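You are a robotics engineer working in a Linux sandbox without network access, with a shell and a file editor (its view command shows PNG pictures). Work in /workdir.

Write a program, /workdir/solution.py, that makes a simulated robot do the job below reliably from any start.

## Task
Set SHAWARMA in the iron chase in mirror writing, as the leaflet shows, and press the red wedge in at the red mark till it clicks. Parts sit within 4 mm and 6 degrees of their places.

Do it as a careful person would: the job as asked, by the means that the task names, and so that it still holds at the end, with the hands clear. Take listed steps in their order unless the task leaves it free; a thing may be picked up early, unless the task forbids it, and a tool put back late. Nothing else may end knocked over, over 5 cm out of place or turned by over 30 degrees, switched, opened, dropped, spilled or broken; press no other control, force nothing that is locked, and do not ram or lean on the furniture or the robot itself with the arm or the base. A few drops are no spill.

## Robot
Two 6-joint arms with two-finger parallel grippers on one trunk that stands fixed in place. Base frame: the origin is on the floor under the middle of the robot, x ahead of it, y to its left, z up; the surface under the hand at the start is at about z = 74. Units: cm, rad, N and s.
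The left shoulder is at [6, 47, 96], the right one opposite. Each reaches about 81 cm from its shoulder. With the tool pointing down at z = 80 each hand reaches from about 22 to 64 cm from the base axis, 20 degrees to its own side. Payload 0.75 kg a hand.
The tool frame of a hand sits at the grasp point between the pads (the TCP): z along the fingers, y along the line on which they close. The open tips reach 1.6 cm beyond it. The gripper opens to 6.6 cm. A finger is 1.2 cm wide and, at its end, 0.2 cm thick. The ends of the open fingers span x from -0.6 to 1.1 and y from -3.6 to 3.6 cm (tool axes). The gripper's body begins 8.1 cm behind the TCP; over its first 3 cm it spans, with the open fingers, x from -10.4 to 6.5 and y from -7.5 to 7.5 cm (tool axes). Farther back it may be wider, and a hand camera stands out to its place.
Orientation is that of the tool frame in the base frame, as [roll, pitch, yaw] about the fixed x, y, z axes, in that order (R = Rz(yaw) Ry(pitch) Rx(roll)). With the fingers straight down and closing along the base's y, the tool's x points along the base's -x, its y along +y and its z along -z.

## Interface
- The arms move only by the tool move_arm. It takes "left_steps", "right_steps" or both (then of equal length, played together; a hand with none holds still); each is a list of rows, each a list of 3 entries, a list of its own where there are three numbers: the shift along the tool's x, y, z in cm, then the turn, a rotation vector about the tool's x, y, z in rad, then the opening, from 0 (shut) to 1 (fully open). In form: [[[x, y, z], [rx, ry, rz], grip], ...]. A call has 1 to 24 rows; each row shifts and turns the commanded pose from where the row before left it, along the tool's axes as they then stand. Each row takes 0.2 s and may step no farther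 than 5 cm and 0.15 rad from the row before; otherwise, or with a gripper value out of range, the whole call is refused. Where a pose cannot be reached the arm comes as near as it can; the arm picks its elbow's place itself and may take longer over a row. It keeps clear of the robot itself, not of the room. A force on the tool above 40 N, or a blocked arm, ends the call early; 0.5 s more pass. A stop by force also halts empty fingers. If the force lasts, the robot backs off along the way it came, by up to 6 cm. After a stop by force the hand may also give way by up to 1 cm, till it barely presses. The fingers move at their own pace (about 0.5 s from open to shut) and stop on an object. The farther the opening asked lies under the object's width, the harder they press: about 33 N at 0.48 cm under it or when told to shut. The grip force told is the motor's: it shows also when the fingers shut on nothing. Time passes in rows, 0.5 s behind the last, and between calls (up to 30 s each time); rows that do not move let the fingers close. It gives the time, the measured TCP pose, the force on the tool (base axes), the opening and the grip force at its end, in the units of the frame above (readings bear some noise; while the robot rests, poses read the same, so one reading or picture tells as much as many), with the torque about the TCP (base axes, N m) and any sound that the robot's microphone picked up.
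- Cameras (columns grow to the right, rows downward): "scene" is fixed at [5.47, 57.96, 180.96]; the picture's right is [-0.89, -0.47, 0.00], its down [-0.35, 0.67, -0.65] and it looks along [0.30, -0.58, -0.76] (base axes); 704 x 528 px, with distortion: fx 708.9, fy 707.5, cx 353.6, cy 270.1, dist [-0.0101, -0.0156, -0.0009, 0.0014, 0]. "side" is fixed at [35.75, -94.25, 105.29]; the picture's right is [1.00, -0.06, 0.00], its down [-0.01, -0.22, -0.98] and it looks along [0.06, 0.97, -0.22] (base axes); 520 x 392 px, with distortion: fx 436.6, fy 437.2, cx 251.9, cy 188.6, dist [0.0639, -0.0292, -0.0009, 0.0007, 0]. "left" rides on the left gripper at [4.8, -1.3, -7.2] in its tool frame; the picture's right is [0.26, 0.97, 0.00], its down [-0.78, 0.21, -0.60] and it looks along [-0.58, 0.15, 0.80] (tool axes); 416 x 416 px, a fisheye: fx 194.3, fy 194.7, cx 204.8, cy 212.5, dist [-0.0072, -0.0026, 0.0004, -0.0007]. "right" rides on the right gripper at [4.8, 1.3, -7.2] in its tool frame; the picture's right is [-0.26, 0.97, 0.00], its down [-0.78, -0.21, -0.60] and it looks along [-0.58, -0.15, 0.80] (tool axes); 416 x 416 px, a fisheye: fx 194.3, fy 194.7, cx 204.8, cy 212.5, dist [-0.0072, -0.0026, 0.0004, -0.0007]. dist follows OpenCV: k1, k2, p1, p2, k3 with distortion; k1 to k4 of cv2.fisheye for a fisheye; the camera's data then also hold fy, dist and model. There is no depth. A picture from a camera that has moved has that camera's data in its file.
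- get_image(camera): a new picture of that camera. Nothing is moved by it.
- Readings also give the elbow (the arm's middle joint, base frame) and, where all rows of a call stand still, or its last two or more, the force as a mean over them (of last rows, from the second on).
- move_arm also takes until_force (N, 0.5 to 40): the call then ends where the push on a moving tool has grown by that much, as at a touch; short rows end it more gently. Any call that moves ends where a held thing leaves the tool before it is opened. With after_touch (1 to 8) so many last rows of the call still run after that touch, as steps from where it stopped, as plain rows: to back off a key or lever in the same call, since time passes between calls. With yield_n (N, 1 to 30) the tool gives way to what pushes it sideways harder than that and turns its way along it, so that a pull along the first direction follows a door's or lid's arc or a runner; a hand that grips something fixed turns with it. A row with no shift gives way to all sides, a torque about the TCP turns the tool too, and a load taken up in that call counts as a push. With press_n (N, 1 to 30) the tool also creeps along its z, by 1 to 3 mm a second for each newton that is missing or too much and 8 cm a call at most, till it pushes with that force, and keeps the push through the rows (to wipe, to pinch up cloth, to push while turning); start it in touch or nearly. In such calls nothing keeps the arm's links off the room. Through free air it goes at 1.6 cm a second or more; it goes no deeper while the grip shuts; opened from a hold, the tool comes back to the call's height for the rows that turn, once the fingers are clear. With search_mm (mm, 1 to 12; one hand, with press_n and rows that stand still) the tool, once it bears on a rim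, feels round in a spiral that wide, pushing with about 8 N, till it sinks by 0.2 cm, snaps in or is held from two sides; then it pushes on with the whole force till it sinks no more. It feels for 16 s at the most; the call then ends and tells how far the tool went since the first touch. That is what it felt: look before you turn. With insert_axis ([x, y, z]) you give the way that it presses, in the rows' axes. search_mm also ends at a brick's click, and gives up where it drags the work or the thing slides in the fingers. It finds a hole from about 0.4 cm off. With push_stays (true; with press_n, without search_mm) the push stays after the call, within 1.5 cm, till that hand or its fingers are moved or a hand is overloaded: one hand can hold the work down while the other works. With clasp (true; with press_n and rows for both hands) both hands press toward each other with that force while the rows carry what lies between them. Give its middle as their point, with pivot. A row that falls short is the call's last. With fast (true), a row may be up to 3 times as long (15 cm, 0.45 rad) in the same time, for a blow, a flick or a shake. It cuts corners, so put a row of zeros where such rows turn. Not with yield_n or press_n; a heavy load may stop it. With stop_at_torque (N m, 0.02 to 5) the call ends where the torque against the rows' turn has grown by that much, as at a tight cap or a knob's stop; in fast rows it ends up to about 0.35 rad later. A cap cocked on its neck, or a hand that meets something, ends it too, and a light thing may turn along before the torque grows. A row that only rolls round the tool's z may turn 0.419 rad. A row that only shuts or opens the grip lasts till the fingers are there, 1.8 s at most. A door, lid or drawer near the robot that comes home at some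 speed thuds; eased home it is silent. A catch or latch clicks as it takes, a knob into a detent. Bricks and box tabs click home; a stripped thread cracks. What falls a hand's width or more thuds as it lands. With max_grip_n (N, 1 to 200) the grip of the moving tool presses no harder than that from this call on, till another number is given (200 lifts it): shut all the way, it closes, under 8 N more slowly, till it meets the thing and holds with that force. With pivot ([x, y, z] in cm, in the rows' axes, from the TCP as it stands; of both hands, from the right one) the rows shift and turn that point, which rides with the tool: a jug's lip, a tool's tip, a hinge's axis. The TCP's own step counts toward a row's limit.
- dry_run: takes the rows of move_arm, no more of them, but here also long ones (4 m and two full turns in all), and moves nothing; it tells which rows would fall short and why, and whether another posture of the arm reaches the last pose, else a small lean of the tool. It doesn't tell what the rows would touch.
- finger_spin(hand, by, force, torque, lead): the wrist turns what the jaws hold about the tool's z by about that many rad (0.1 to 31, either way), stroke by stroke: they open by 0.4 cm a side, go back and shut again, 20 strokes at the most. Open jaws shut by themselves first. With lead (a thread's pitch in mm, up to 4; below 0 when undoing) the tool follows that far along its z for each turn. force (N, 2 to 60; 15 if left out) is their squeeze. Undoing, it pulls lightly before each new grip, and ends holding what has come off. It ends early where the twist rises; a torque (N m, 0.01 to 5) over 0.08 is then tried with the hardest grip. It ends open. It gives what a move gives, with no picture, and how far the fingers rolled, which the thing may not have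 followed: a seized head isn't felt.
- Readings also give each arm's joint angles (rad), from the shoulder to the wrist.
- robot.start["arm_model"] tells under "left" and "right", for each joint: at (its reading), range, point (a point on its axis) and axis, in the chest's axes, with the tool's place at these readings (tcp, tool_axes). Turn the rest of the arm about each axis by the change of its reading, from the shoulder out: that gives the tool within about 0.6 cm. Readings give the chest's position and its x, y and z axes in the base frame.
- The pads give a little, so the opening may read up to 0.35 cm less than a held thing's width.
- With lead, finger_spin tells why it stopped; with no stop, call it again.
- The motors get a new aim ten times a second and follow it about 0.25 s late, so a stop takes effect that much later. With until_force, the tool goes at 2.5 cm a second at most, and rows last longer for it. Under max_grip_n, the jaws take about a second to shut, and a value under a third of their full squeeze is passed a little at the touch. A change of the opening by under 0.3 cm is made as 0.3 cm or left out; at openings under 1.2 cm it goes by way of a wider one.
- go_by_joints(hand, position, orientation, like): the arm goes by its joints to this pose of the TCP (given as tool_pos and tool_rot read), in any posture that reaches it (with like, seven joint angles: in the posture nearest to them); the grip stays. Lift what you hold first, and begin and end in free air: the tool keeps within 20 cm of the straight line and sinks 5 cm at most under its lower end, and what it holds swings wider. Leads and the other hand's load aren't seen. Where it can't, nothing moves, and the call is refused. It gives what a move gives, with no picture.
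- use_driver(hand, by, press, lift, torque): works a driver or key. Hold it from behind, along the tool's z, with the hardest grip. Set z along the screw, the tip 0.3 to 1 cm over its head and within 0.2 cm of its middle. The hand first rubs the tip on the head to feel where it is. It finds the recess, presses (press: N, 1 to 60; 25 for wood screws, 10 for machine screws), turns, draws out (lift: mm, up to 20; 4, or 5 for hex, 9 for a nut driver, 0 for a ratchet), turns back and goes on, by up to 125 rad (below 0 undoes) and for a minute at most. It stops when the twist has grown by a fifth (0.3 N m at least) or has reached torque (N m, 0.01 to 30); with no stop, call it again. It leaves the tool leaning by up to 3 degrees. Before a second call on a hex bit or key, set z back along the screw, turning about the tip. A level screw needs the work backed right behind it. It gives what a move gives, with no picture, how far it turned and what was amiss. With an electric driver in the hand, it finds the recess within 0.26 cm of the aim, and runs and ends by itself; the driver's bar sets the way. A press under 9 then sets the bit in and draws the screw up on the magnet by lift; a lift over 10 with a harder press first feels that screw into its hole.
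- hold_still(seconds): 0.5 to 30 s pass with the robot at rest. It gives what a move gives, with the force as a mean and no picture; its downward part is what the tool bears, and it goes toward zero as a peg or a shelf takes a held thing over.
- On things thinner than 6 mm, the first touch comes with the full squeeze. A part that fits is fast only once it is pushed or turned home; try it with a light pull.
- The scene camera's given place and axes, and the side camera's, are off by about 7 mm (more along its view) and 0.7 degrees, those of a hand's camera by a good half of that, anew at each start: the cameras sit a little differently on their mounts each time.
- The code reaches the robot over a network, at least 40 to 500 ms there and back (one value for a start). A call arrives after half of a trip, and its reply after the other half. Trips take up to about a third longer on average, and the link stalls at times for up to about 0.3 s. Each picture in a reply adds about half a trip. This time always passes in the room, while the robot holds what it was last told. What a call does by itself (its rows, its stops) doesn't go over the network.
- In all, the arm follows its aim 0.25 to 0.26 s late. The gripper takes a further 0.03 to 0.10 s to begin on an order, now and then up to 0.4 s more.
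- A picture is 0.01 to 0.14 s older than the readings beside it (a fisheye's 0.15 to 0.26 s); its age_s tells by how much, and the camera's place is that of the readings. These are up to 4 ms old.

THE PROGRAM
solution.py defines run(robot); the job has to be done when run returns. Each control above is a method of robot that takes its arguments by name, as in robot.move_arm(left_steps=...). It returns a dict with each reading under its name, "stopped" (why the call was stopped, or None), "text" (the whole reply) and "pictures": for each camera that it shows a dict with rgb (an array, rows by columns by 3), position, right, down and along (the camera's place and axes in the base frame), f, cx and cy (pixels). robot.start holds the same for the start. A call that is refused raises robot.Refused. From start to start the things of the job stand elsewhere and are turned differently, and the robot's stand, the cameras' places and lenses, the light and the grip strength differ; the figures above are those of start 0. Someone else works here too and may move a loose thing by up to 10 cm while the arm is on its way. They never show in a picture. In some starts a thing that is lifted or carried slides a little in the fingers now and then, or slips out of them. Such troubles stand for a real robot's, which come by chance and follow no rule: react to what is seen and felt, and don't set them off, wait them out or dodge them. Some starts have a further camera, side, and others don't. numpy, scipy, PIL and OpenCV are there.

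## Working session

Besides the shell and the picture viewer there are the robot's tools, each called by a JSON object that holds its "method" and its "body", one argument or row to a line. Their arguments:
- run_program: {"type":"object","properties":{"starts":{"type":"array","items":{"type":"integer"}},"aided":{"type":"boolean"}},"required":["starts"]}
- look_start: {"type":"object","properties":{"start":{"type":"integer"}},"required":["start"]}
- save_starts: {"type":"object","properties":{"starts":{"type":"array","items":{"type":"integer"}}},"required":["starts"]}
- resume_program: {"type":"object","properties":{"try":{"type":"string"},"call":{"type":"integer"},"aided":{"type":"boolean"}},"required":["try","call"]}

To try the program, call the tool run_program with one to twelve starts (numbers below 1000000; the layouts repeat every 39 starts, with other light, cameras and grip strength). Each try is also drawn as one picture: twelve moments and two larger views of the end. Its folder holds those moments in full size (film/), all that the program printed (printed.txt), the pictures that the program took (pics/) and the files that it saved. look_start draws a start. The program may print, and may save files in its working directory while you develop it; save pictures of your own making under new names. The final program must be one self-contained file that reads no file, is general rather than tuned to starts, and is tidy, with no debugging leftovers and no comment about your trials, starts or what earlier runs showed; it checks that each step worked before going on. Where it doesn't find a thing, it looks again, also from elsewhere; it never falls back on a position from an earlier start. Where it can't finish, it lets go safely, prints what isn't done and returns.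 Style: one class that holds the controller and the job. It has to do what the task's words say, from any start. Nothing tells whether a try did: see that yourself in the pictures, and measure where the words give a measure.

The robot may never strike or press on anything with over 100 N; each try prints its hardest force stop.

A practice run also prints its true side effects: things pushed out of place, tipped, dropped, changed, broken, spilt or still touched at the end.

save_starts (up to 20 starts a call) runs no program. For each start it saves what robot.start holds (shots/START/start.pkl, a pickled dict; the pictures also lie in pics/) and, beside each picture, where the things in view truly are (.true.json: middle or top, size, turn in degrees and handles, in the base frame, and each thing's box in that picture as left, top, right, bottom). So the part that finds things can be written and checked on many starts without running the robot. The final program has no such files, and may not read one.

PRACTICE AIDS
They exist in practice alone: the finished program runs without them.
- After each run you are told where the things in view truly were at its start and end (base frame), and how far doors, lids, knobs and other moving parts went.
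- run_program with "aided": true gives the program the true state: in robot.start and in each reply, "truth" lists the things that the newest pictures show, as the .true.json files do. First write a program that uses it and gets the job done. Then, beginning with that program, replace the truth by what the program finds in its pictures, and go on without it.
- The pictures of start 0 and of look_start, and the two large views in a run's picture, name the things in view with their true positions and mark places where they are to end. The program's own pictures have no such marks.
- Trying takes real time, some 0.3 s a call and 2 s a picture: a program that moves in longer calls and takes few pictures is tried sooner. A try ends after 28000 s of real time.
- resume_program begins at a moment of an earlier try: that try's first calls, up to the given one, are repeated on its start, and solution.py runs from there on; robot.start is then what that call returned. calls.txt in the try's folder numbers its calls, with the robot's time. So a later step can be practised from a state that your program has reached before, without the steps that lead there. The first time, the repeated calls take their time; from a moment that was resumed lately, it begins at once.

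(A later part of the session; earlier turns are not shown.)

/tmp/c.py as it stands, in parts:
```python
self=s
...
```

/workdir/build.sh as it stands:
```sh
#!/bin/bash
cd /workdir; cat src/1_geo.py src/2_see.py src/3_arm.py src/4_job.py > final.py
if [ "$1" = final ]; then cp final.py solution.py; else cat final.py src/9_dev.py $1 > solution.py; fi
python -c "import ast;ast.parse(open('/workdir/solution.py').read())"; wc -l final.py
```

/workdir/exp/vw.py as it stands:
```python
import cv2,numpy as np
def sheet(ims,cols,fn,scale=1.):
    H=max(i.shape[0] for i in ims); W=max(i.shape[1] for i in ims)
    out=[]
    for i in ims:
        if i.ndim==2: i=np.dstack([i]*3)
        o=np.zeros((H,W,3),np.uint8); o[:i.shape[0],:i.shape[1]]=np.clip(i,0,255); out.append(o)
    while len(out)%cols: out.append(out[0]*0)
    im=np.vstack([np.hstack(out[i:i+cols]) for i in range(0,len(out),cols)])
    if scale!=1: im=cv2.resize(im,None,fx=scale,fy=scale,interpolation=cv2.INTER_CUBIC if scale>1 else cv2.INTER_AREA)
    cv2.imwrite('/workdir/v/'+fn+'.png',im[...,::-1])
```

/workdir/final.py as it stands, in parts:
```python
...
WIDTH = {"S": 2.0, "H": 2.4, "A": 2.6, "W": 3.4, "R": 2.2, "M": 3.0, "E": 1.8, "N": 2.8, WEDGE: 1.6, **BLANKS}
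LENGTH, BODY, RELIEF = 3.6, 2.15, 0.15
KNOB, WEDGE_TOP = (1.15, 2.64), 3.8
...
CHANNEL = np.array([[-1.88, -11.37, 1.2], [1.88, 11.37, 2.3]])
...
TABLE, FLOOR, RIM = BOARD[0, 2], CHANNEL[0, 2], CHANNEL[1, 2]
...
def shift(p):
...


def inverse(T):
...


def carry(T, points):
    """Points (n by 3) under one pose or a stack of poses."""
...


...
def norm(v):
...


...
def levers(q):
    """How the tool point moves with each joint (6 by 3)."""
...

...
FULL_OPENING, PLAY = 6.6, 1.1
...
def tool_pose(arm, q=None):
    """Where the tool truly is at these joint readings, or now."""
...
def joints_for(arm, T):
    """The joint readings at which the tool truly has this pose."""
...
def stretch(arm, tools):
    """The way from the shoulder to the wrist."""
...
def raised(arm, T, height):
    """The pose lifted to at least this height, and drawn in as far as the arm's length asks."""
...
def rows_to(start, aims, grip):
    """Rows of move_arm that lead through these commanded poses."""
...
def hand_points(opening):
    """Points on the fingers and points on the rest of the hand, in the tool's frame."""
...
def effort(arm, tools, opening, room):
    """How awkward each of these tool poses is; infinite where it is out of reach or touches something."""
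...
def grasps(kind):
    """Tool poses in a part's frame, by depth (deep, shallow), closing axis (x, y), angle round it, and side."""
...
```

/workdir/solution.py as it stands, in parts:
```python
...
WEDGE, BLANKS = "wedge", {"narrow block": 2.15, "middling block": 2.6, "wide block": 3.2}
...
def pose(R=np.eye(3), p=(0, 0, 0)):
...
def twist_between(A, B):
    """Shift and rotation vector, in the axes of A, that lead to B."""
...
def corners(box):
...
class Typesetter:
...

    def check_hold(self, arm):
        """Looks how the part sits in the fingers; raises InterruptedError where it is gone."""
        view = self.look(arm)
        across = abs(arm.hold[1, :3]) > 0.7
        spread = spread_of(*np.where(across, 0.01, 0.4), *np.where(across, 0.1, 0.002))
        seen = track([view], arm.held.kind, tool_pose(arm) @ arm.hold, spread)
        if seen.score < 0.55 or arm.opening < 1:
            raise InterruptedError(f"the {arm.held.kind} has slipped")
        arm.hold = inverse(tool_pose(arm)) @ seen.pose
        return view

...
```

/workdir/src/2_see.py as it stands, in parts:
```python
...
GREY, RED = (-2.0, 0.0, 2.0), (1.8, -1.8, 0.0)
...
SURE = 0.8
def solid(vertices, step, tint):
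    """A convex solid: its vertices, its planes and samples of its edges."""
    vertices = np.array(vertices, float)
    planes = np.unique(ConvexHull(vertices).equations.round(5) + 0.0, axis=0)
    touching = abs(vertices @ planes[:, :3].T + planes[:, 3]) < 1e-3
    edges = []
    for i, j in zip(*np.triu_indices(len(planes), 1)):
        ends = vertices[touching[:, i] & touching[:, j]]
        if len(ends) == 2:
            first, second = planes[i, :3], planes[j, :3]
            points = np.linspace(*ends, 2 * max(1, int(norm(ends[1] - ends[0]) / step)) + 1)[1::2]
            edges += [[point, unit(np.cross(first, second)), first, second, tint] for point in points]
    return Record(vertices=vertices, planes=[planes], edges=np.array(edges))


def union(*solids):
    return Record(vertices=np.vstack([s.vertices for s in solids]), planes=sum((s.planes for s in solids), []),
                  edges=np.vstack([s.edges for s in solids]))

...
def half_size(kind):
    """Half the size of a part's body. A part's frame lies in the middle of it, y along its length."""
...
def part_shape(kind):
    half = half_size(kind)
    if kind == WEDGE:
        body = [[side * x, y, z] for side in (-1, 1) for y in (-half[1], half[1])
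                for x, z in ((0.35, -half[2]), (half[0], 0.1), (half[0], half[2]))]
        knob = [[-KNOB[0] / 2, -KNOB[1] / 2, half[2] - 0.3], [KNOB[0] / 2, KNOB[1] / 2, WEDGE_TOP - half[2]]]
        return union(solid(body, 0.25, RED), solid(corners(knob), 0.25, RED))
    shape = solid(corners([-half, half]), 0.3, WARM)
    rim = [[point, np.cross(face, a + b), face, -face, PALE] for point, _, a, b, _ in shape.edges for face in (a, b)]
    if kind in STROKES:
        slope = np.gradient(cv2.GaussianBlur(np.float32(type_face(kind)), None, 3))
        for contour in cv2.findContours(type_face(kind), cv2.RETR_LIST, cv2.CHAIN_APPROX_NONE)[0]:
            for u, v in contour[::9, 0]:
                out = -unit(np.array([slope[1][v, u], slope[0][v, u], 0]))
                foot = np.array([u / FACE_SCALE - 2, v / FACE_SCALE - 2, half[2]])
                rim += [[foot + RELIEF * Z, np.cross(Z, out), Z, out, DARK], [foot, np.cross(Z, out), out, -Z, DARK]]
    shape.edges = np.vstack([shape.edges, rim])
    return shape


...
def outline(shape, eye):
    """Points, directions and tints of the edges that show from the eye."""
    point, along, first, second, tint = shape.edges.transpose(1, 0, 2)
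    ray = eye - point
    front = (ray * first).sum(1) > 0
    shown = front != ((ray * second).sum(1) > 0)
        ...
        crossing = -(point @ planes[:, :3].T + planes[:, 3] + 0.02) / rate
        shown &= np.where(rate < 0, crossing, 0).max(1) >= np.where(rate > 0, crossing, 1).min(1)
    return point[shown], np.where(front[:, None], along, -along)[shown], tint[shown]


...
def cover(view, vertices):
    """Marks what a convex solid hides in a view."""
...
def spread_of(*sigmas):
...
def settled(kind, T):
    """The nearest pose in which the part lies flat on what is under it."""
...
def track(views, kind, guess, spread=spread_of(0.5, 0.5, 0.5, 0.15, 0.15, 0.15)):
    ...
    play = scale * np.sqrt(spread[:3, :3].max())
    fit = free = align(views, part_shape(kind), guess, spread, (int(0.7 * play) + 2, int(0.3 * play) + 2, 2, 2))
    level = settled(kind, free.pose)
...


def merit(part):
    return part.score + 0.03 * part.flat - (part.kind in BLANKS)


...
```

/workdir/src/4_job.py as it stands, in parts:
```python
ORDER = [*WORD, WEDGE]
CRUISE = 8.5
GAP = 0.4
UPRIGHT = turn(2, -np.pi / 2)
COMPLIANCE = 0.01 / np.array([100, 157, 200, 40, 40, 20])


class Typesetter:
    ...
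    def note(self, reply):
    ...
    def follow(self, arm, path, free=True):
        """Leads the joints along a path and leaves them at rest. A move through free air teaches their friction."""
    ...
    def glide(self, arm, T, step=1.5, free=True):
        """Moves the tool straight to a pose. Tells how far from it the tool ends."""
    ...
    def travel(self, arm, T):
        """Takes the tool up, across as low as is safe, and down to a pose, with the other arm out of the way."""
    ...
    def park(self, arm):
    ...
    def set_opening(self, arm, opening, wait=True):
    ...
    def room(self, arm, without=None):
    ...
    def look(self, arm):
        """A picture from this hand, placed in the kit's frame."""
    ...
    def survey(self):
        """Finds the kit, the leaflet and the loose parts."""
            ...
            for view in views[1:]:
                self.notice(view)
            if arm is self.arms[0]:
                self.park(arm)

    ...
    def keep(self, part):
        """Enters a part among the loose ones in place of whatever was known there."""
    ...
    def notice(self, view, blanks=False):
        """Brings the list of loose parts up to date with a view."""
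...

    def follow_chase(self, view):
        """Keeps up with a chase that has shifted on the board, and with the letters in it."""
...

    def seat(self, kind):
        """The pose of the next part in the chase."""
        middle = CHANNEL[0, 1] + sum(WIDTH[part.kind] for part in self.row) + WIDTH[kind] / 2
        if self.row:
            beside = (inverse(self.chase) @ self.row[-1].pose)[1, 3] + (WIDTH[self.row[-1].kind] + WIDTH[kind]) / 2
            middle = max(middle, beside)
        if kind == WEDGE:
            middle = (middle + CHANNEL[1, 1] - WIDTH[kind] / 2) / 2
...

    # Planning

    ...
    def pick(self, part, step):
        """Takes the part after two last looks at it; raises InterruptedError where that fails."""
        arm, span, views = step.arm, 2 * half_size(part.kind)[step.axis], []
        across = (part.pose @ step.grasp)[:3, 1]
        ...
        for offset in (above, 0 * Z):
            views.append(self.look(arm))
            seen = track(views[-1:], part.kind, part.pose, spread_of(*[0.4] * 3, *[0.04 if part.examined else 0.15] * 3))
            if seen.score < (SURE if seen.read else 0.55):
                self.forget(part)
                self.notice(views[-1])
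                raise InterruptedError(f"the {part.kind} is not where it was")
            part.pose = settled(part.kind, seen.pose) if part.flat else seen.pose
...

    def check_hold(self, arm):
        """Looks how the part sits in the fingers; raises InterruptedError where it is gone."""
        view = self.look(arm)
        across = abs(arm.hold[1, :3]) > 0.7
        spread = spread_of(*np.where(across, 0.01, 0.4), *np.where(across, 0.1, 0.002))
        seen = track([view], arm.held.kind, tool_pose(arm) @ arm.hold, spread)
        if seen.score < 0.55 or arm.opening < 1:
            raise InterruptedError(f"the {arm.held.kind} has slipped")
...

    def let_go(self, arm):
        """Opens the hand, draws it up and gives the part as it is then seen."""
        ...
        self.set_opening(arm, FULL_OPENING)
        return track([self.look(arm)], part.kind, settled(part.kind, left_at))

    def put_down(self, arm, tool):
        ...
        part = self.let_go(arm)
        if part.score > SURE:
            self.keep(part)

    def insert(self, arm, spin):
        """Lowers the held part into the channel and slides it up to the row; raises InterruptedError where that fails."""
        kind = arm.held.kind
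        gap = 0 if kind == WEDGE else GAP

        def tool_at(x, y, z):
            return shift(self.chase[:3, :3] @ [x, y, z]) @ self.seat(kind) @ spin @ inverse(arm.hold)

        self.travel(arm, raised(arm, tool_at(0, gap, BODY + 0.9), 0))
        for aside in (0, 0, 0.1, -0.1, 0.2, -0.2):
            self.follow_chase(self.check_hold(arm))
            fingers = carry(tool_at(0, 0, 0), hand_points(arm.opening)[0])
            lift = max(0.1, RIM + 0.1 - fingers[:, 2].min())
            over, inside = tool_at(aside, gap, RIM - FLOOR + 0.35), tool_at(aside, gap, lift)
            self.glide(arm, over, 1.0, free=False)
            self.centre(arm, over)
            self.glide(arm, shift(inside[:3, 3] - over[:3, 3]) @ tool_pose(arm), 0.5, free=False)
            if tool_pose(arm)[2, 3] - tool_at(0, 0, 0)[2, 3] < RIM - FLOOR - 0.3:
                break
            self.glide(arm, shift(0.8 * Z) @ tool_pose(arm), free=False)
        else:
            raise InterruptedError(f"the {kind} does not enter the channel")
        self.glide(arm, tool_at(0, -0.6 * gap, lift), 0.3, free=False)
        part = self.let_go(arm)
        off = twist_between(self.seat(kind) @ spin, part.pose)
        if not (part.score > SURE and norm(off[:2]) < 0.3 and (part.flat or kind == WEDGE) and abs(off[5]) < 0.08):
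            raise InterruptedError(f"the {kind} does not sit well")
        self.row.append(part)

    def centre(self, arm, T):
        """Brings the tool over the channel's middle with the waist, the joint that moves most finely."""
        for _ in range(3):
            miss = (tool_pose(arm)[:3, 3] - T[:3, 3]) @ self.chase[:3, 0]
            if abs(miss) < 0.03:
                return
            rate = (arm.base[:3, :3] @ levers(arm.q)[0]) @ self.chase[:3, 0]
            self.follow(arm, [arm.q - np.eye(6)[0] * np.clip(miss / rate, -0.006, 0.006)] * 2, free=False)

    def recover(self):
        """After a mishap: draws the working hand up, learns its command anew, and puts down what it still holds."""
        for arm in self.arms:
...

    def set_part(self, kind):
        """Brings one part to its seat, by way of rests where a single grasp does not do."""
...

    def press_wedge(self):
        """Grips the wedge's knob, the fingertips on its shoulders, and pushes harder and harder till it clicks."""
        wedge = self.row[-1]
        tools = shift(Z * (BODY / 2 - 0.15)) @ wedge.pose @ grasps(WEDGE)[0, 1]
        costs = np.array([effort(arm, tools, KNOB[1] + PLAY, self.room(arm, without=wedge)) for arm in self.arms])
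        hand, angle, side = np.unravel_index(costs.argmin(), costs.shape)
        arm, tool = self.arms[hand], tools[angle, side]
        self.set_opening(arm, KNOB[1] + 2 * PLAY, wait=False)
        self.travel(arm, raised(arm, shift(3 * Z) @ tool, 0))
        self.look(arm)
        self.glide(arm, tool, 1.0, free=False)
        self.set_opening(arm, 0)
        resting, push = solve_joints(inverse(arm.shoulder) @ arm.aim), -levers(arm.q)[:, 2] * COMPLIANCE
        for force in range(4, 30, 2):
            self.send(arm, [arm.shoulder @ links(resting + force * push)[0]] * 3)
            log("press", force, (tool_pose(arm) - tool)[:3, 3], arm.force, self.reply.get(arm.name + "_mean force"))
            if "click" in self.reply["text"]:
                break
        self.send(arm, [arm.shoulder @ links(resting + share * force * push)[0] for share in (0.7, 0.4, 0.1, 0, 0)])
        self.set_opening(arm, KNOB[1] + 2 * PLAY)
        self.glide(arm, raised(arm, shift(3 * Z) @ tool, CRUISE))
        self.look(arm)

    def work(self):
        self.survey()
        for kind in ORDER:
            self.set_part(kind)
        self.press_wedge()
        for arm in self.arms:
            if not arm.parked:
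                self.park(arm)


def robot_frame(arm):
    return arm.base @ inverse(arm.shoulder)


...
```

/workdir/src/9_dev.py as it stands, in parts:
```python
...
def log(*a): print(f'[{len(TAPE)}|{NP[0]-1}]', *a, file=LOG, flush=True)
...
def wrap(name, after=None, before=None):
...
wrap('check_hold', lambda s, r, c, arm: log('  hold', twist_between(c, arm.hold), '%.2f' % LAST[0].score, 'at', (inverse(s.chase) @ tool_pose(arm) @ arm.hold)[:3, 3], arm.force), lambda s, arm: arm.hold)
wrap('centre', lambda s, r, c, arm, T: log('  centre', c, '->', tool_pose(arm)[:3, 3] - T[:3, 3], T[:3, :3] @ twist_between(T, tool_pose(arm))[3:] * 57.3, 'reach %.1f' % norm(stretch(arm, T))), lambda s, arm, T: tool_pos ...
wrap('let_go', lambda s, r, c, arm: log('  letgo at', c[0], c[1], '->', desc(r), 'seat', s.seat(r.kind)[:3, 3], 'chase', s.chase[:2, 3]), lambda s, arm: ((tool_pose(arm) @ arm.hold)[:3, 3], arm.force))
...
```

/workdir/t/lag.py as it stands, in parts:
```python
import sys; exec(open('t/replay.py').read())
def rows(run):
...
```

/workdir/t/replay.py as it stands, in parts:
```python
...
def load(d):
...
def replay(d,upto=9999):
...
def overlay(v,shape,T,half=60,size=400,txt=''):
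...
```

```bash
cd /workdir; python - <<'E'
s=open('src/2_see.py').read()
s=s.replace('''    return Record(vertices=vertices, planes=[planes], edges=np.array(edges))


def union(*solids):
    return Record(vertices=np.vstack([s.vertices for s in solids]), planes=sum((s.planes for s in solids), []),
                  edges=np.vstack([s.edges for s in solids]))''','''    return Record(vertices=vertices, planes=[planes], edges=np.array(edges), one_colour=False)


def union(*solids, one_colour=False):
    return Record(vertices=np.vstack([s.vertices for s in solids]), planes=sum((s.planes for s in solids), []),
                  edges=np.vstack([s.edges for s in solids]), one_colour=one_colour)''')
s=s.replace("solid(corners(knob), 0.25, RED))","solid(corners(knob), 0.25, RED), one_colour=True)")
s=s.replace('''        shown &= np.where(rate < 0, crossing, 0).max(1) >= np.where(rate > 0, crossing, 1).min(1)''','''        entry = np.where(rate < 0, crossing, -1 if shape.one_colour else 0).max(1)
        shown &= entry >= np.where(rate > 0, crossing, 1).min(1)''')
open('src/2_see.py','w').write(s)
E
./build.sh; cat > t/r5.py <<'E'
import os,sys; os.environ['SRC']=f'/workdir/runs/{sys.argv[1]}/solution.py'
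exec(open('t/replay.py').read())
T_=[]
_t=track
def track(views,kind,guess,*a):
    r=_t(views,kind,guess,*a)
    if sys._getframe(1).f_code.co_name in('pick','check_hold','let_go'): T_.append((NP[0]-1,views[-1],r.kind,r.pose.copy(),r.score,sys._getframe(1).f_code.co_name,guess.copy(),a))
    return r
s,V=replay(sys.argv[1])
pickle.dump(T_,open(f't/close_{sys.argv[1]}.pkl','wb'))
E
python t/r5.py 010_start5; cat > t/r6.py <<'E'
exec(open('t/replay.py').read())
T_=pickle.load(open('t/close3.pkl','rb'))+pickle.load(open('t/close_010_start5.pkl','rb'))
ims=[]
for i,v,k,T,sc,who,g,a in T_:
    if k==WEDGE:
        r=track([v],k,g,*a); print(i,who,sc.round(2),r.score.round(2),r.flat,twist_between(g,r.pose))
        ims.append(overlay(v,part_shape(k),r.pose,half=55,size=330,txt=f'{i} {r.score:.2f}'))
sheet(ims,5,'s')
E
python t/r6.py
```

```text
1228 final.py
While setting the wedge: the wedge does not sit well
no loose wedge is found
77 pick 0.78 1.03 True [-0.04 -0.01  0.01 -0.    0.    0.02]
78 pick 0.81 0.96 False [ 0.    0.01 -0.08 -0.01  0.04 -0.  ]
79 check_hold 0.64 0.74 False [-0.17 -0.   -0.27 -0.    0.07 -0.  ]
80 let_go 0.75 0.95 True [ 0.02  0.    0.01 -0.    0.    0.  ]
84 pick 0.77 1.01 True [-0.09 -0.01 -0.   -0.    0.   -0.01]
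85 pick 0.8 1.01 True [-0.01  0.    0.02 -0.    0.   -0.  ]
86 check_hold 0.87 1.0 False [ 0.11 -0.   -0.04  0.    0.04  0.  ]
87 check_hold 0.82 0.94 False [ 0. -0.  0.  0.  0.  0.]
88 let_go 0.96 1.07 False [ 0.04 -0.01  0.02 -0.03  0.06  0.01]
58 pick 0.88 0.89 True [-0.09  0.04 -0.   -0.   -0.   -0.01]
59 pick 1.0 1.04 True [ 0.06  0.01  0.01 -0.   -0.   -0.01]
60 check_hold 0.89 0.97 False [ 0.04 -0.    0.08  0.    0.01 -0.  ]
61 let_go 0.64 0.85 True [-0.01  0.04  0.04 -0.    0.   -0.01]
```

View /workdir/v/s.png

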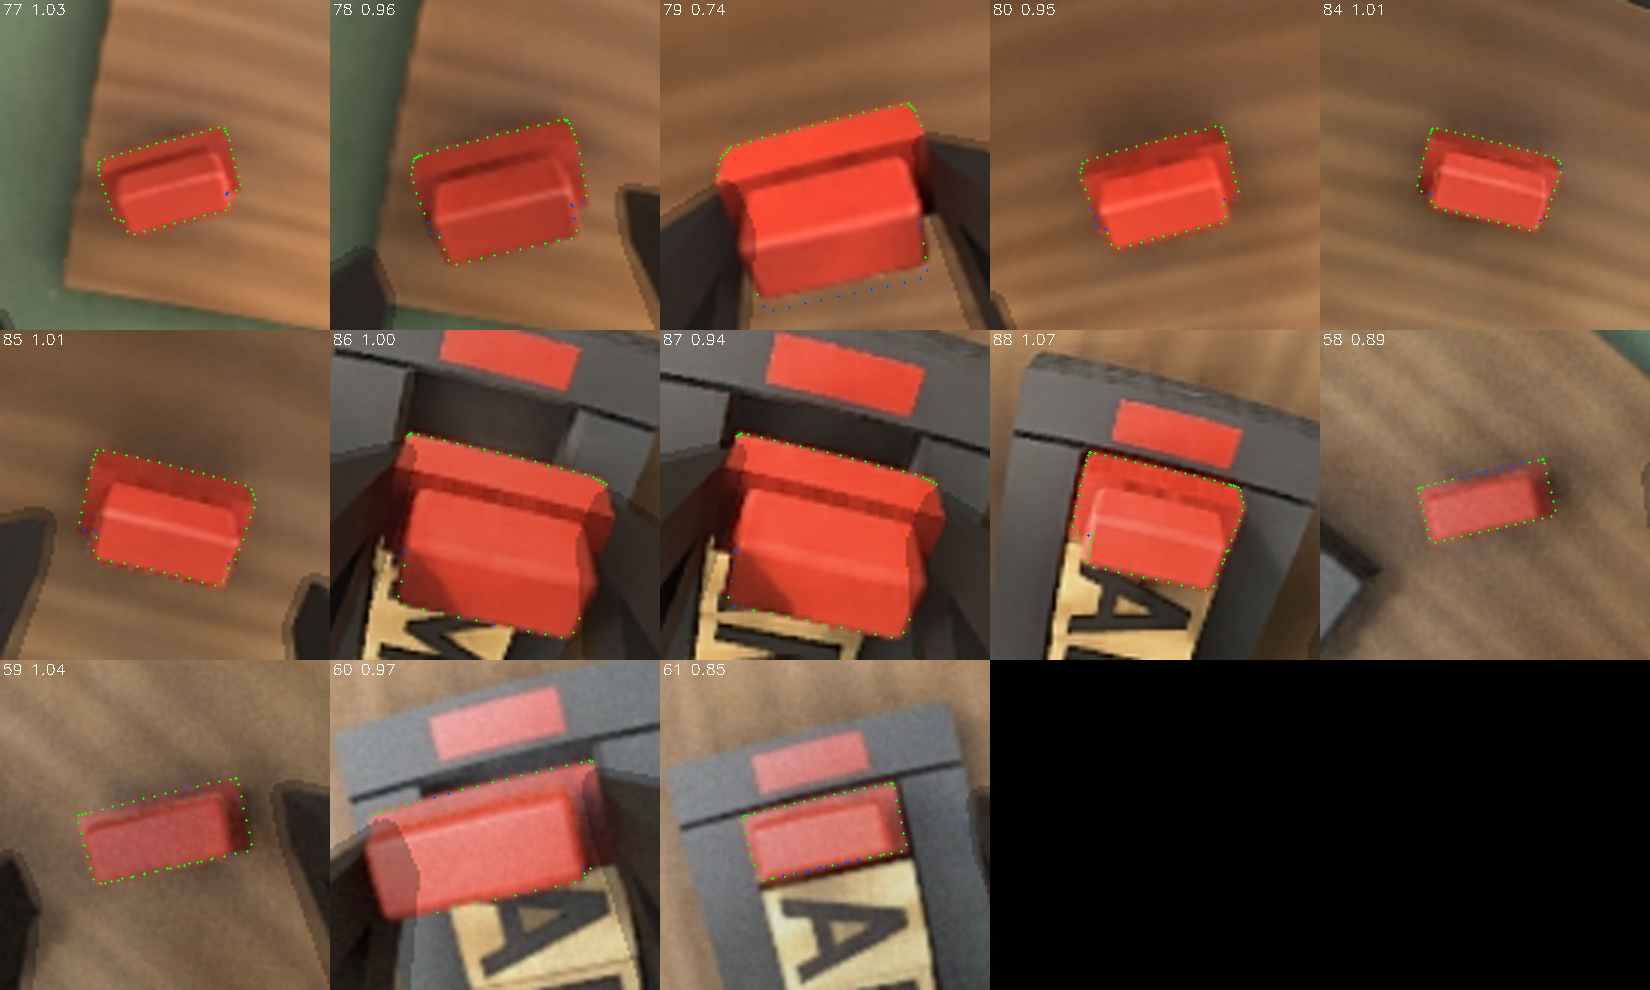

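```bash
cd /workdir; sed -i 's/(int(0.7 \* play) + 2, int(0.3 \* play) + 2, 2, 2))/[int(share * play) + 2 for share in (1.2, 0.7, 0.3, 0, 0)])/' src/2_see.py; ./build.sh; python t/r6.py; python t/c2.py
```

```text
1228 final.py
77 pick 0.78 1.03 True [-0.04 -0.01  0.01 -0.    0.    0.02]
78 pick 0.81 0.96 False [ 0.01  0.01 -0.1  -0.01  0.04 -0.  ]
79 check_hold 0.64 1.03 False [-0.13 -0.   -0.47  0.    0.01 -0.  ]
80 let_go 0.75 0.95 True [ 0.02  0.    0.01 -0.    0.    0.  ]
84 pick 0.77 1.01 True [-0.09 -0.01 -0.   -0.    0.   -0.01]
85 pick 0.8 1.01 True [-0.01  0.    0.02 -0.    0.   -0.  ]
86 check_hold 0.87 1.0 False [ 0.11 -0.   -0.04  0.    0.04  0.  ]
87 check_hold 0.82 0.94 False [ 0. -0.  0.  0.  0.  0.]
88 let_go 0.96 1.07 False [ 0.04 -0.01  0.02 -0.03  0.06  0.01]
58 pick 0.88 0.87 False [-0.09 -0.01 -0.04 -0.05  0.01 -0.01]
59 pick 1.0 1.02 True [ 0.06  0.01  0.01 -0.   -0.   -0.01]
60 check_hold 0.89 0.97 False [ 0.04 -0.    0.08  0.    0.01 -0.  ]
61 let_go 0.64 0.85 True [-0.01  0.04  0.04 -0.    0.   -0.01]
155 512 309 47 0.6106128569572202
85 [[-0.114 -0.15  -0.085 -2.239 -1.021  0.908 10.478  0.   ]
 [-0.064 -0.055  0.002  0.019 -0.524  0.92  12.583  0.   ]
 [-0.005  0.014  0.064  0.161  0.     0.968 14.847  0.   ]
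 [ 0.06   0.07   0.109  0.337  0.575  1.043 16.807  0.   ]
 [ 0.089  0.092  0.148  4.393  1.017  1.084 16.962 90.   ]]
224 [[-0.695 -0.254 -0.027 -0.155 -2.43   0.804 17.04   0.   ]
 [-0.065 -0.114  0.004  0.018 -1.135  0.849 17.497  0.   ]
 [ 0.006 -0.001  0.05   0.082 -0.05   0.945 22.445  0.   ]
 [ 0.1    0.062  0.088  0.206  0.909  0.989 32.568  0.   ]
 [ 0.197  0.12   0.107  3.023  2.228  1.083 40.261 90.   ]]
10 [[-0.695 -0.15  -0.085 -2.239  0.     0.834 14.073 26.   ]
 [-0.384 -0.144 -0.071 -1.694  0.     0.841 14.116 26.   ]
 [ 0.047 -0.019 -0.004  0.006  0.     0.941 22.64  68.   ]
 [ 0.12   0.068  0.075  1.883  0.     1.083 38.11  90.   ]
 [ 0.137  0.077  0.104  2.577  0.     1.084 40.261 90.   ]]
```

```bash
cd /workdir; sed -i 's/for share in (1.2, 0.7, 0.3, 0, 0)/for share in (0.7, 0.35, 0.15, 0)/' src/2_see.py; ./build.sh; python t/c2.py | head -1
```

```text
1228 final.py
155 512 318 40 0.4962838911241101
```

View /workdir/v/s.png

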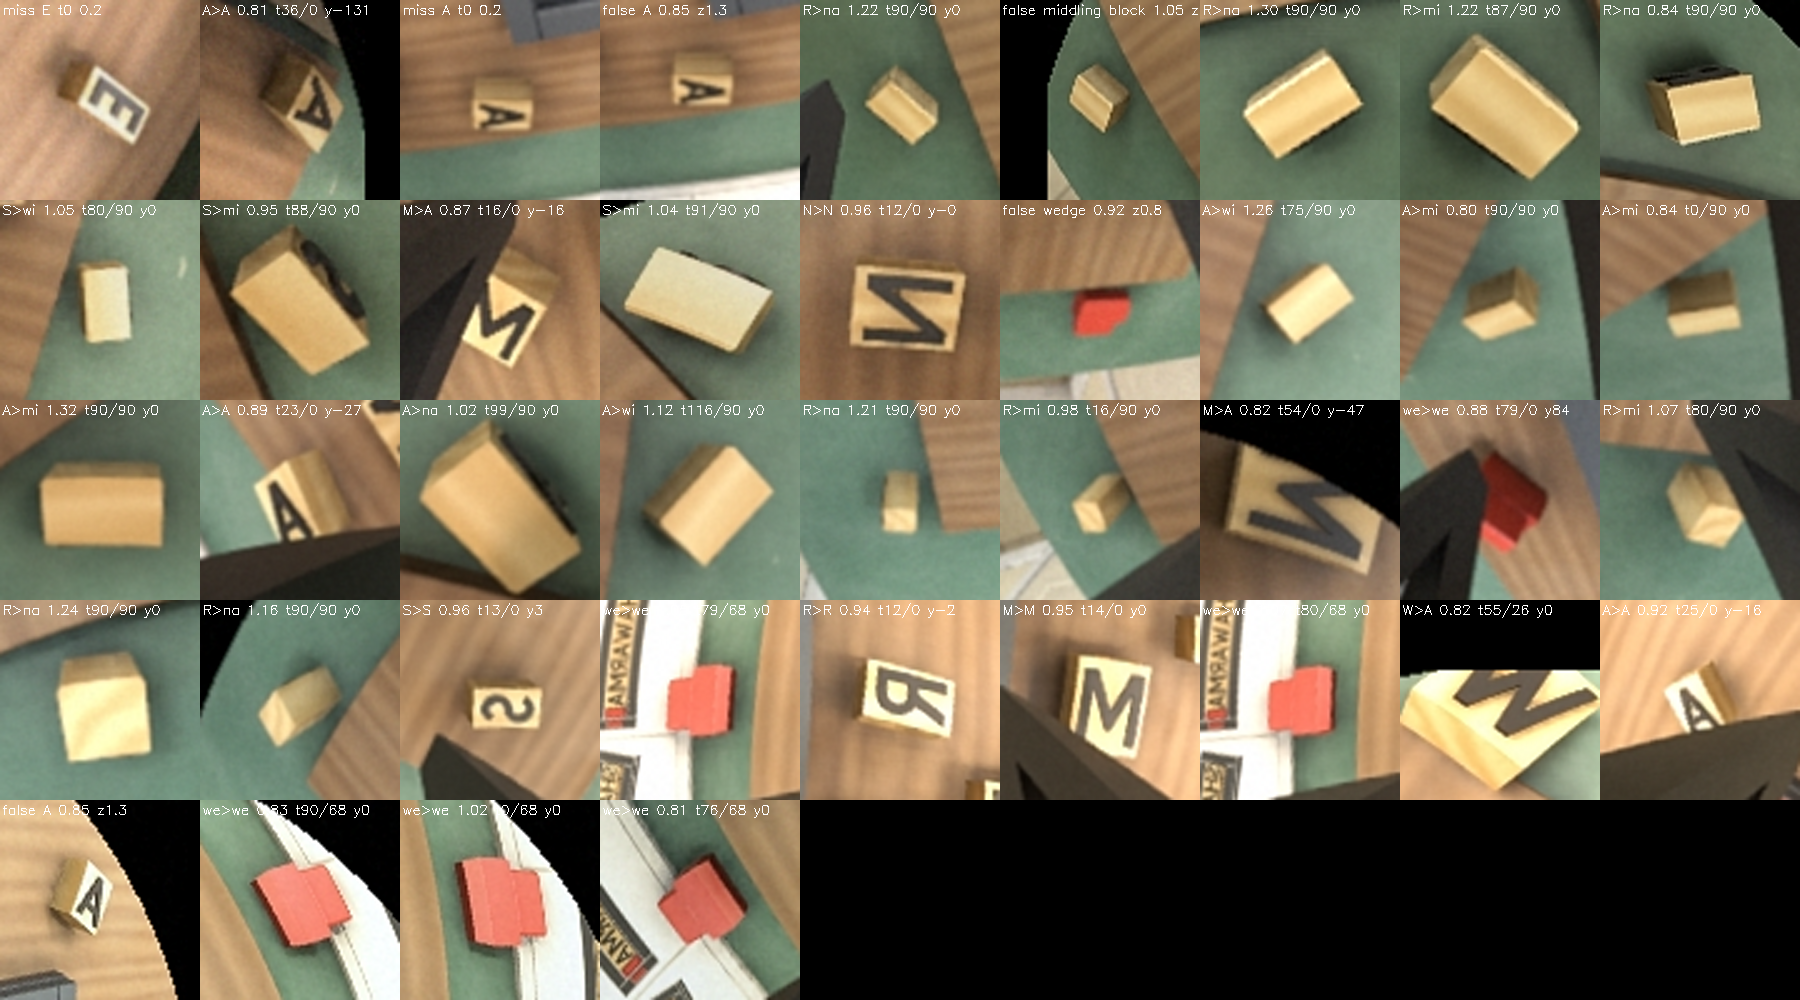

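```bash
cd /workdir; python - <<'E'
s=open('src/2_see.py').read()
s=s.replace('''def merit(part):''','''def still_there(part):
    """Whether a part that was followed from a known pose is seen."""
    return part.score > (SURE if part.read else 0.6)


def merit(part):''')
open('src/2_see.py','w').write(s)
s=open('src/4_job.py').read()
s=s.replace("if seen.score < (SURE if seen.read else 0.55):","if not still_there(seen):")
s=s.replace("np.where(across, 0.01, 0.4), *np.where(across, 0.1, 0.002))","np.where(across, 0.01, 0.7), *np.where(across, 0.1, 0.002))")
s=s.replace("if seen.score < 0.55 or arm.opening < 1:","if arm.opening < 1 or not still_there(seen):")
s=s.replace('''        return track([self.look(arm)], part.kind, settled(part.kind, left_at))''','''        return self.spot(self.look(arm), part, settled(part.kind, left_at), 0.15)''')
s=s.replace('''            views.append(self.look(arm))
            seen = track(views[-1:], part.kind, part.pose, spread_of(*[0.4] * 3, *[0.04 if part.examined else 0.15] * 3))''','''            view = self.look(arm)
            seen = self.spot(view, part, part.pose, 0.04 if part.examined else 0.15)''').replace("self.notice(views[-1])\n                raise","self.notice(view)\n                raise").replace("arm, span, views = step.arm, 2 * half_size(part.kind)[step.axis], []","arm, span = step.arm, 2 * half_size(part.kind)[step.axis]")
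s=s.replace('''    def follow_chase(self''','''    def spot(self, view, part, guess, wobble):
        """A part as a view shows it near a guess, with the faces of the set letters left out."""
        view = Record(**vars(view))
        view.clear = view.clear.copy()
        for other in self.row:
            cover(view, carry(other.pose, corners([half_size(other.kind) * [-1, -1, 1], half_size(other.kind)])))
        return track([view], part.kind, guess, spread_of(*[0.5] * 3, *[wobble] * 3))

    def follow_chase(self''')
s=s.replace('''        if part.score > SURE:
            self.keep(part)''','''        if still_there(part):
            self.keep(part)''')
old=s[s.index("    def insert("):s.index("    def recover(")]
new='''    def insert(self, arm, spin):
        """Lowers the held part into the channel and slides it up to the row; raises InterruptedError where that fails."""
        kind = arm.held.kind
        gap = 0 if kind == WEDGE else GAP

        def tool_at(y, z):
            return shift(self.chase[:3, :3] @ [0, y, z]) @ self.seat(kind) @ spin @ inverse(arm.hold)

        def off_seat():
            return (tool_pose(arm) - tool_at(0, 0))[:3, 3] @ self.chase[:3, :3]

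        self.travel(arm, raised(arm, tool_at(gap, BODY + 1.2), 0))
        for width in (0.25, 0.4, 0.55):
            self.follow_chase(self.check_hold(arm))
            lift = max(0, RIM + 0.05 - carry(tool_at(0, 0), hand_points(arm.opening)[0])[:, 2].min())
            self.glide(arm, tool_at(gap, lift), 0.5, free=False)
            if off_seat()[2] > ENTERED:
                self.sweep(arm, tool_at(gap, lift - 0.3), off_seat()[0], width)
            if off_seat()[2] < ENTERED:
                break
            self.glide(arm, tool_at(gap, BODY + 0.5), free=False)
        else:
            raise InterruptedError(f"the {kind} does not enter the channel")
        for beyond in (0.3, 0.55):
            if gap and off_seat()[1] > 0.03:
                self.glide(arm, tool_at(-beyond, lift), 0.3, free=False)
        part = self.let_go(arm)
        off = twist_between(self.seat(kind) @ spin, part.pose)
        if not (still_there(part) and norm(off[:3]) < 0.35 and norm(off[3:]) < (0.2 if kind == WEDGE else 0.09)):
            raise InterruptedError(f"the {kind} does not sit well")
        part.pose = settled(kind, part.pose)
        self.row.append(part)

    def sweep(self, arm, tool, aside, width):
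        """Leans a part lightly on the rim and turns the waist to and fro, so that the part slides into the channel."""
        rate = (arm.base[:3, :3] @ levers(arm.q)[0]) @ self.chase[:3, 0]
        swing = np.copysign(width, aside)
        shifts = np.interp(np.arange(22), [0, 7, 18, 21], [0, -aside - swing, -aside + swing, -aside])
        self.follow(arm, list(joints_for(arm, tool) + np.outer(shifts / rate, np.eye(6)[0])), free=False)

'''
s=s.replace(old,new)
old=s[s.index("    def seat("):s.index("    # Planning")]
new='''    def seat(self, kind):
        """The pose of the next part in the chase: a letter against the row, the wedge amid the room that is left."""
        end = CHANNEL[0, 1] + sum(WIDTH[part.kind] for part in self.row)
        middle = (end + CHANNEL[1, 1]) / 2 + 0.1 if kind == WEDGE else end + WIDTH[kind] / 2
        return self.chase @ pose(UPRIGHT, [0, middle, FLOOR + BODY / 2])

'''
s=s.replace(old,new)
old=s[s.index("    def press_wedge("):s.index("def robot_frame(")]
new='''    def press_wedge(self):
        """Grips the wedge's knob, fingertips on its shoulders, and pushes harder and harder. Tells whether it clicks."""
        wedge, clicked = self.row[-1], False
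        tools = shift(Z * (BODY / 2 - 0.15)) @ wedge.pose @ grasps(WEDGE)[0, 1]
        costs = np.array([effort(arm, tools, KNOB[1] + PLAY, self.room(arm, without=wedge)) for arm in self.arms])
        hand, angle, side = np.unravel_index(costs.argmin(), costs.shape)
        arm, tool = self.arms[hand], tools[angle, side]
        self.set_opening(arm, KNOB[1] + 2 * PLAY, wait=False)
        self.travel(arm, raised(arm, shift(3 * Z) @ tool, 0))
        self.look(arm)
        self.glide(arm, tool, 1.0, free=False)
        self.set_opening(arm, 0)
        still = {arm.name + "_steps": rows_to(arm.aim, [arm.aim] * 24, arm.grip)}
        for force in (8, 14, 18, 22, 26):
            self.note(self.robot.move_arm(**still, press_n=force, insert_axis=(-arm.aim[2, :3]).tolist()))
            log("press", force, (tool_pose(arm) - tool)[:3, 3], tool[:3,:3] @ twist_between(tool, tool_pose(arm))[3:] * 57, self.reply.get(arm.name + "_mean force"), tool[:3, 2], norm(stretch(arm, tool)))
            clicked = any(sound in self.reply["text"].partition("heard:")[2] for sound in ("snap", "click"))
            if clicked or self.reply["stopped"]:
                break
        log(list(self.reply), self.reply.get("heard"))
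        self.note(self.robot.hold_still(seconds=0.5)); log("after", (tool_pose(arm) - tool)[:3, 3], arm.force)
        self.set_opening(arm, KNOB[1] + 2 * PLAY); log("open", (tool_pose(arm) - tool)[:3, 3], arm.force)
        self.recover()
        return clicked

    def work(self):
        self.survey()
        for kind in ORDER:
            self.set_part(kind)
        print("clicked", self.press_wedge())
        for arm in self.arms:
            if not arm.parked:
                self.park(arm)


'''
s=s.replace(old,new)
s=s.replace("GAP = 0.4\n","GAP = 0.8\nENTERED = RIM - FLOOR - 0.35\n").replace("COMPLIANCE = 0.01 / np.array([100, 157, 200, 40, 40, 20])\n","")
open('src/4_job.py','w').write(s)
d=open('src/9_dev.py').read()
i=d.index("wrap('centre'"); j=d.index("\n",i)
d=d[:i]+"wrap('sweep', lambda s, r, c, arm, T, *a: log('  sweep', c, '->', tool_pose(arm)[:3, 3] - T[:3, 3], 'z', (tool_pose(arm) @ arm.hold)[2, 3].round(2), arm.force, 'reach %.1f' % norm(stretch(arm, T))), lambda s, arm, T, *a: tool_pose(arm)[:3, 3] - T[:3, 3])"+d[j:]
open('src/9_dev.py','w').write(d)
E
./build.sh
```

```text
1241 final.py
```

{"method": "run_program", "body": {
  "starts": [0,3,5],
  "aided": true
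}}

```text
start 0: the program ran to its end; ended at 423 s after 194 calls; force stops 0; side effects: none; picture: runs/012_start0/film.png
truly, at the start (base frame, cm): letter s block middle [41.9, 17.4, 76.3], turned -65.0 degrees; letter h block middle [35.2, -21.3, 76.3], turned 10.0 degrees; letter a block middle [59.6, -40.7, 75.8], turned -12.0 degrees; letter w block middle [62.8, -12.5, 76.3], turned 0.0 degrees; letter a block middle [39.9, -2.6, 76.3], turned -97.0 degrees; letter r block middle [50.5, -41.1, 75.1], turned -126.0 degrees; letter m block middle [36.0, -31.5, 76.3], turned 55.0 degrees; letter a block middle [46.3, 5.9, 76.3], turned -34.0 degrees; red wedge middle [55.4, -34.7, 77.1], turned 142.0 degrees; letter e block middle [40.5, -8.0, 76.3], turned -85.0 degrees; type kit board middle [50.5, -8.0, 74.6], turned -90.0 degrees; iron chase middle [53.5, -8.0, 76.3], turned -90.0 degrees; letter n block middle [58.0, 18.0, 76.3], turned -97.0 degrees
truly, at the end (base frame, cm): letter s block middle [53.4, -18.4, 77.5], turned -90.0 degrees; letter h block middle [53.5, -16.2, 77.5], turned 90.0 degrees; letter a block middle [59.5, -40.7, 75.8], turned -11.0 degrees; letter w block middle [53.4, -10.7, 77.5], turned -90.0 degrees; letter a block middle [53.5, -13.7, 77.5], turned -90.0 degrees; letter r block middle [53.2, -5.0, 78.0], turned -88.0 degrees; letter m block middle [36.0, -31.5, 76.3], turned 55.0 degrees; letter a block middle [53.4, -7.6, 77.5], turned -91.0 degrees; red wedge middle [55.4, -34.7, 77.1], turned 142.0 degrees; iron chase middle [53.5, -8.0, 76.3], turned -90.0 degrees; type kit board middle [50.5, -8.0, 74.6], turned -90.0 degrees; letter e block middle [40.5, -8.0, 76.3], turned -85.0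 degrees; letter n block middle [58.0, 18.0, 76.3], turned -97.0 degrees; type leaflet middle [84.7, -6.5, 87.3], turned -86.0 degrees
truly, parts that move: order carton right bottom flap turns from 90 (shut) to 0 (open) degrees: -0 at the start, -0 to -0 on the way, -0 at the end; order carton back bottom flap turns from 90 (shut) to 0 (open) degrees: 0 at the start, 0 to 0 on the way, 0 at the end; order carton right wall turns from 90 (shut) to 0 (open) degrees: 2 at the start, 2 to 2 on the way, 2 at the end
While setting the R: the R does not sit well
y", line 1186, in set_part
    step = self.plan(part, kind, failures)
  File "solution.py", line 1266, in g
    try: r = f(s, *a, **k)
             ~^^^^^^^^^^^^
  File "solution.py", line 1054, in plan
    raise RuntimeError(f"no grasp reaches the {part.kind}")
RuntimeError: no grasp reaches the R

start 3: the program ran to its end; ended at 359 s after 159 calls; force stops 0; side effects: ty sort6 is still touched; picture: runs/012_start3/film.png
truly, at the start (base frame, cm): letter s block middle [28.4, 7.8, 76.3], turned 126.0 degrees; letter h block middle [31.6, 33.0, 76.3], turned -28.0 degrees; letter a block middle [53.3, -9.9, 76.3], turned -84.0 degrees; letter w block middle [41.8, 31.0, 76.3], turned -110.0 degrees; letter a block middle [52.5, 16.7, 76.3], turned 149.0 degrees; letter r block middle [57.4, -14.5, 76.3], turned 110.0 degrees; letter m block middle [40.6, -7.1, 76.3], turned 142.0 degrees; letter a block middle [54.0, 7.9, 76.3], turned 4.0 degrees; red wedge middle [52.3, -16.4, 77.1], turned -152.0 degrees; letter e block middle [30.5, 12.0, 76.3], turned -85.0 degrees; iron chase middle [43.5, 12.0, 76.3], turned -90.0 degrees; type kit board middle [40.5, 12.0, 74.6], turned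 -90.0 degrees; letter n block middle [48.0, 38.0, 76.3], turned -97.0 degrees; type leaflet middle [69.3, 13.7, 87.3], turned -91.0 degrees
truly, at the end (base frame, cm): letter s block middle [43.6, 1.6, 77.5], turned -90.0 degrees; letter h block middle [43.5, 3.8, 77.5], turned 90.0 degrees; letter a block middle [53.3, -9.9, 76.3], turned -84.0 degrees; letter w block middle [43.5, 9.3, 77.5], turned -90.0 degrees; letter a block middle [43.5, 6.3, 77.5], turned -90.0 degrees; letter r block middle [43.5, 14.8, 77.5], turned -90.0 degrees; letter m block middle [33.3, -6.4, 79.3], turned 90.0 degrees; letter a block middle [43.5, 12.3, 77.5], turned -90.0 degrees; red wedge middle [52.3, -16.4, 77.1], turned -152.0 degrees; letter e block middle [30.5, 12.0, 76.3], turned -85.0 degrees; type kit board middle [40.5, 12.0, 74.6], turned -90.0 degrees; iron chase middle [43.5, 12.0, 76.3], turned -90.0 degrees; type leaflet middle [69.3, 13.7, 87.3], turned -91.0 degrees
While setting the M: the M has slipped
in put_down
    self.check_hold(arm)
    ~~~~~~~~~~~~~~~^^^^^
  File "solution.py", line 1266, in g
    try: r = f(s, *a, **k)
             ~^^^^^^^^^^^^
  File "solution.py", line 1100, in check_hold
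    raise InterruptedError(f"the {arm.held.kind} has slipped")
InterruptedError: the M has slipped

start 5: the program ran to its end; ended at 664 s after 263 calls; force stops 0; side effects: none; picture: runs/012_start5/film.png
truly, at the start (base frame, cm): letter s block middle [38.8, 30.1, 75.1], turned 81.0 degrees; letter h block middle [54.2, -22.4, 75.7], turned 87.0 degrees; letter a block middle [43.7, -28.9, 76.3], turned -173.0 degrees; letter w block middle [34.1, 16.9, 76.3], turned 70.0 degrees; letter a block middle [51.0, 19.9, 76.3], turned -65.0 degrees; letter r block middle [34.4, -33.2, 76.3], turned -125.0 degrees; letter m block middle [49.2, -0.6, 76.3], turned 149.0 degrees; letter a block middle [22.5, 4.3, 76.3], turned 90.0 degrees; red wedge middle [46.3, -17.4, 77.1], turned -127.0 degrees; iron chase middle [38.5, -3.0, 76.3], turned -90.0 degrees; type kit board middle [35.5, -3.0, 74.6], turned -90.0 degrees; letter e block middle [25.5, -3.0, 76.3], turned -85.0 degrees; letter n block middle [43.0, 23.0, 76.3], turned -97.0 degrees; type leaflet middle [72.0, -7.6, 87.3], turned -92.0 degrees
truly, at the end (base frame, cm): letter s block middle [38.5, -13.4, 77.5], turned 90.0 degrees; letter h block middle [38.5, -11.2, 77.5], turned -90.0 degrees; letter a block middle [38.5, -2.7, 77.5], turned -90.0 degrees; letter w block middle [38.5, -5.7, 77.5], turned -90.0 degrees; letter a block middle [38.5, 5.1, 77.5], turned -90.0 degrees; letter r block middle [38.5, -0.3, 77.5], turned -90.0 degrees; letter m block middle [38.6, 2.3, 77.5], turned -90.0 degrees; letter a block middle [38.5, -8.7, 77.5], turned -90.0 degrees; red wedge middle [38.5, 7.5, 78.3], turned -90.0 degrees; blue tape gun middle [34.9, 57.9,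 76.9], turned 10.0 degrees; address label middle [53.0, 71.5, 81.5], turned -90.0 degrees; letter n block middle [43.0, 23.0, 76.3], turned -97.0 degrees; label feeder middle [55.6, 71.5, 77.7], turned -90.0 degrees; order carton right wall middle [33.0, 86.0, 74.4], turned to 2.0 degrees (shut 90.0, open 0.0); order carton right bottom flap middle [24.5, 86.0, 74.4], turned to -0.0 degrees (shut 90.0, open 0.0); order carton right top flap middle [41.5, 86.0, 74.4], turned to -0.0 degrees (shut 90.0, open 0.0)
truly, parts that move: order carton right wall turns from 90 (shut) to 0 (open) degrees: 2 at the start, 2 to 2 on the way, 2 at the end; order carton right bottom flap turns from 90 (shut) to 0 (open) degrees: -0 at the start, -0 to -0 on the way, -0 at the end; order carton right top flap turns from 90 (shut) to 0 (open) degrees: -0 at the start, -0 to -0 on the way, -0 at the end
clicked True
```

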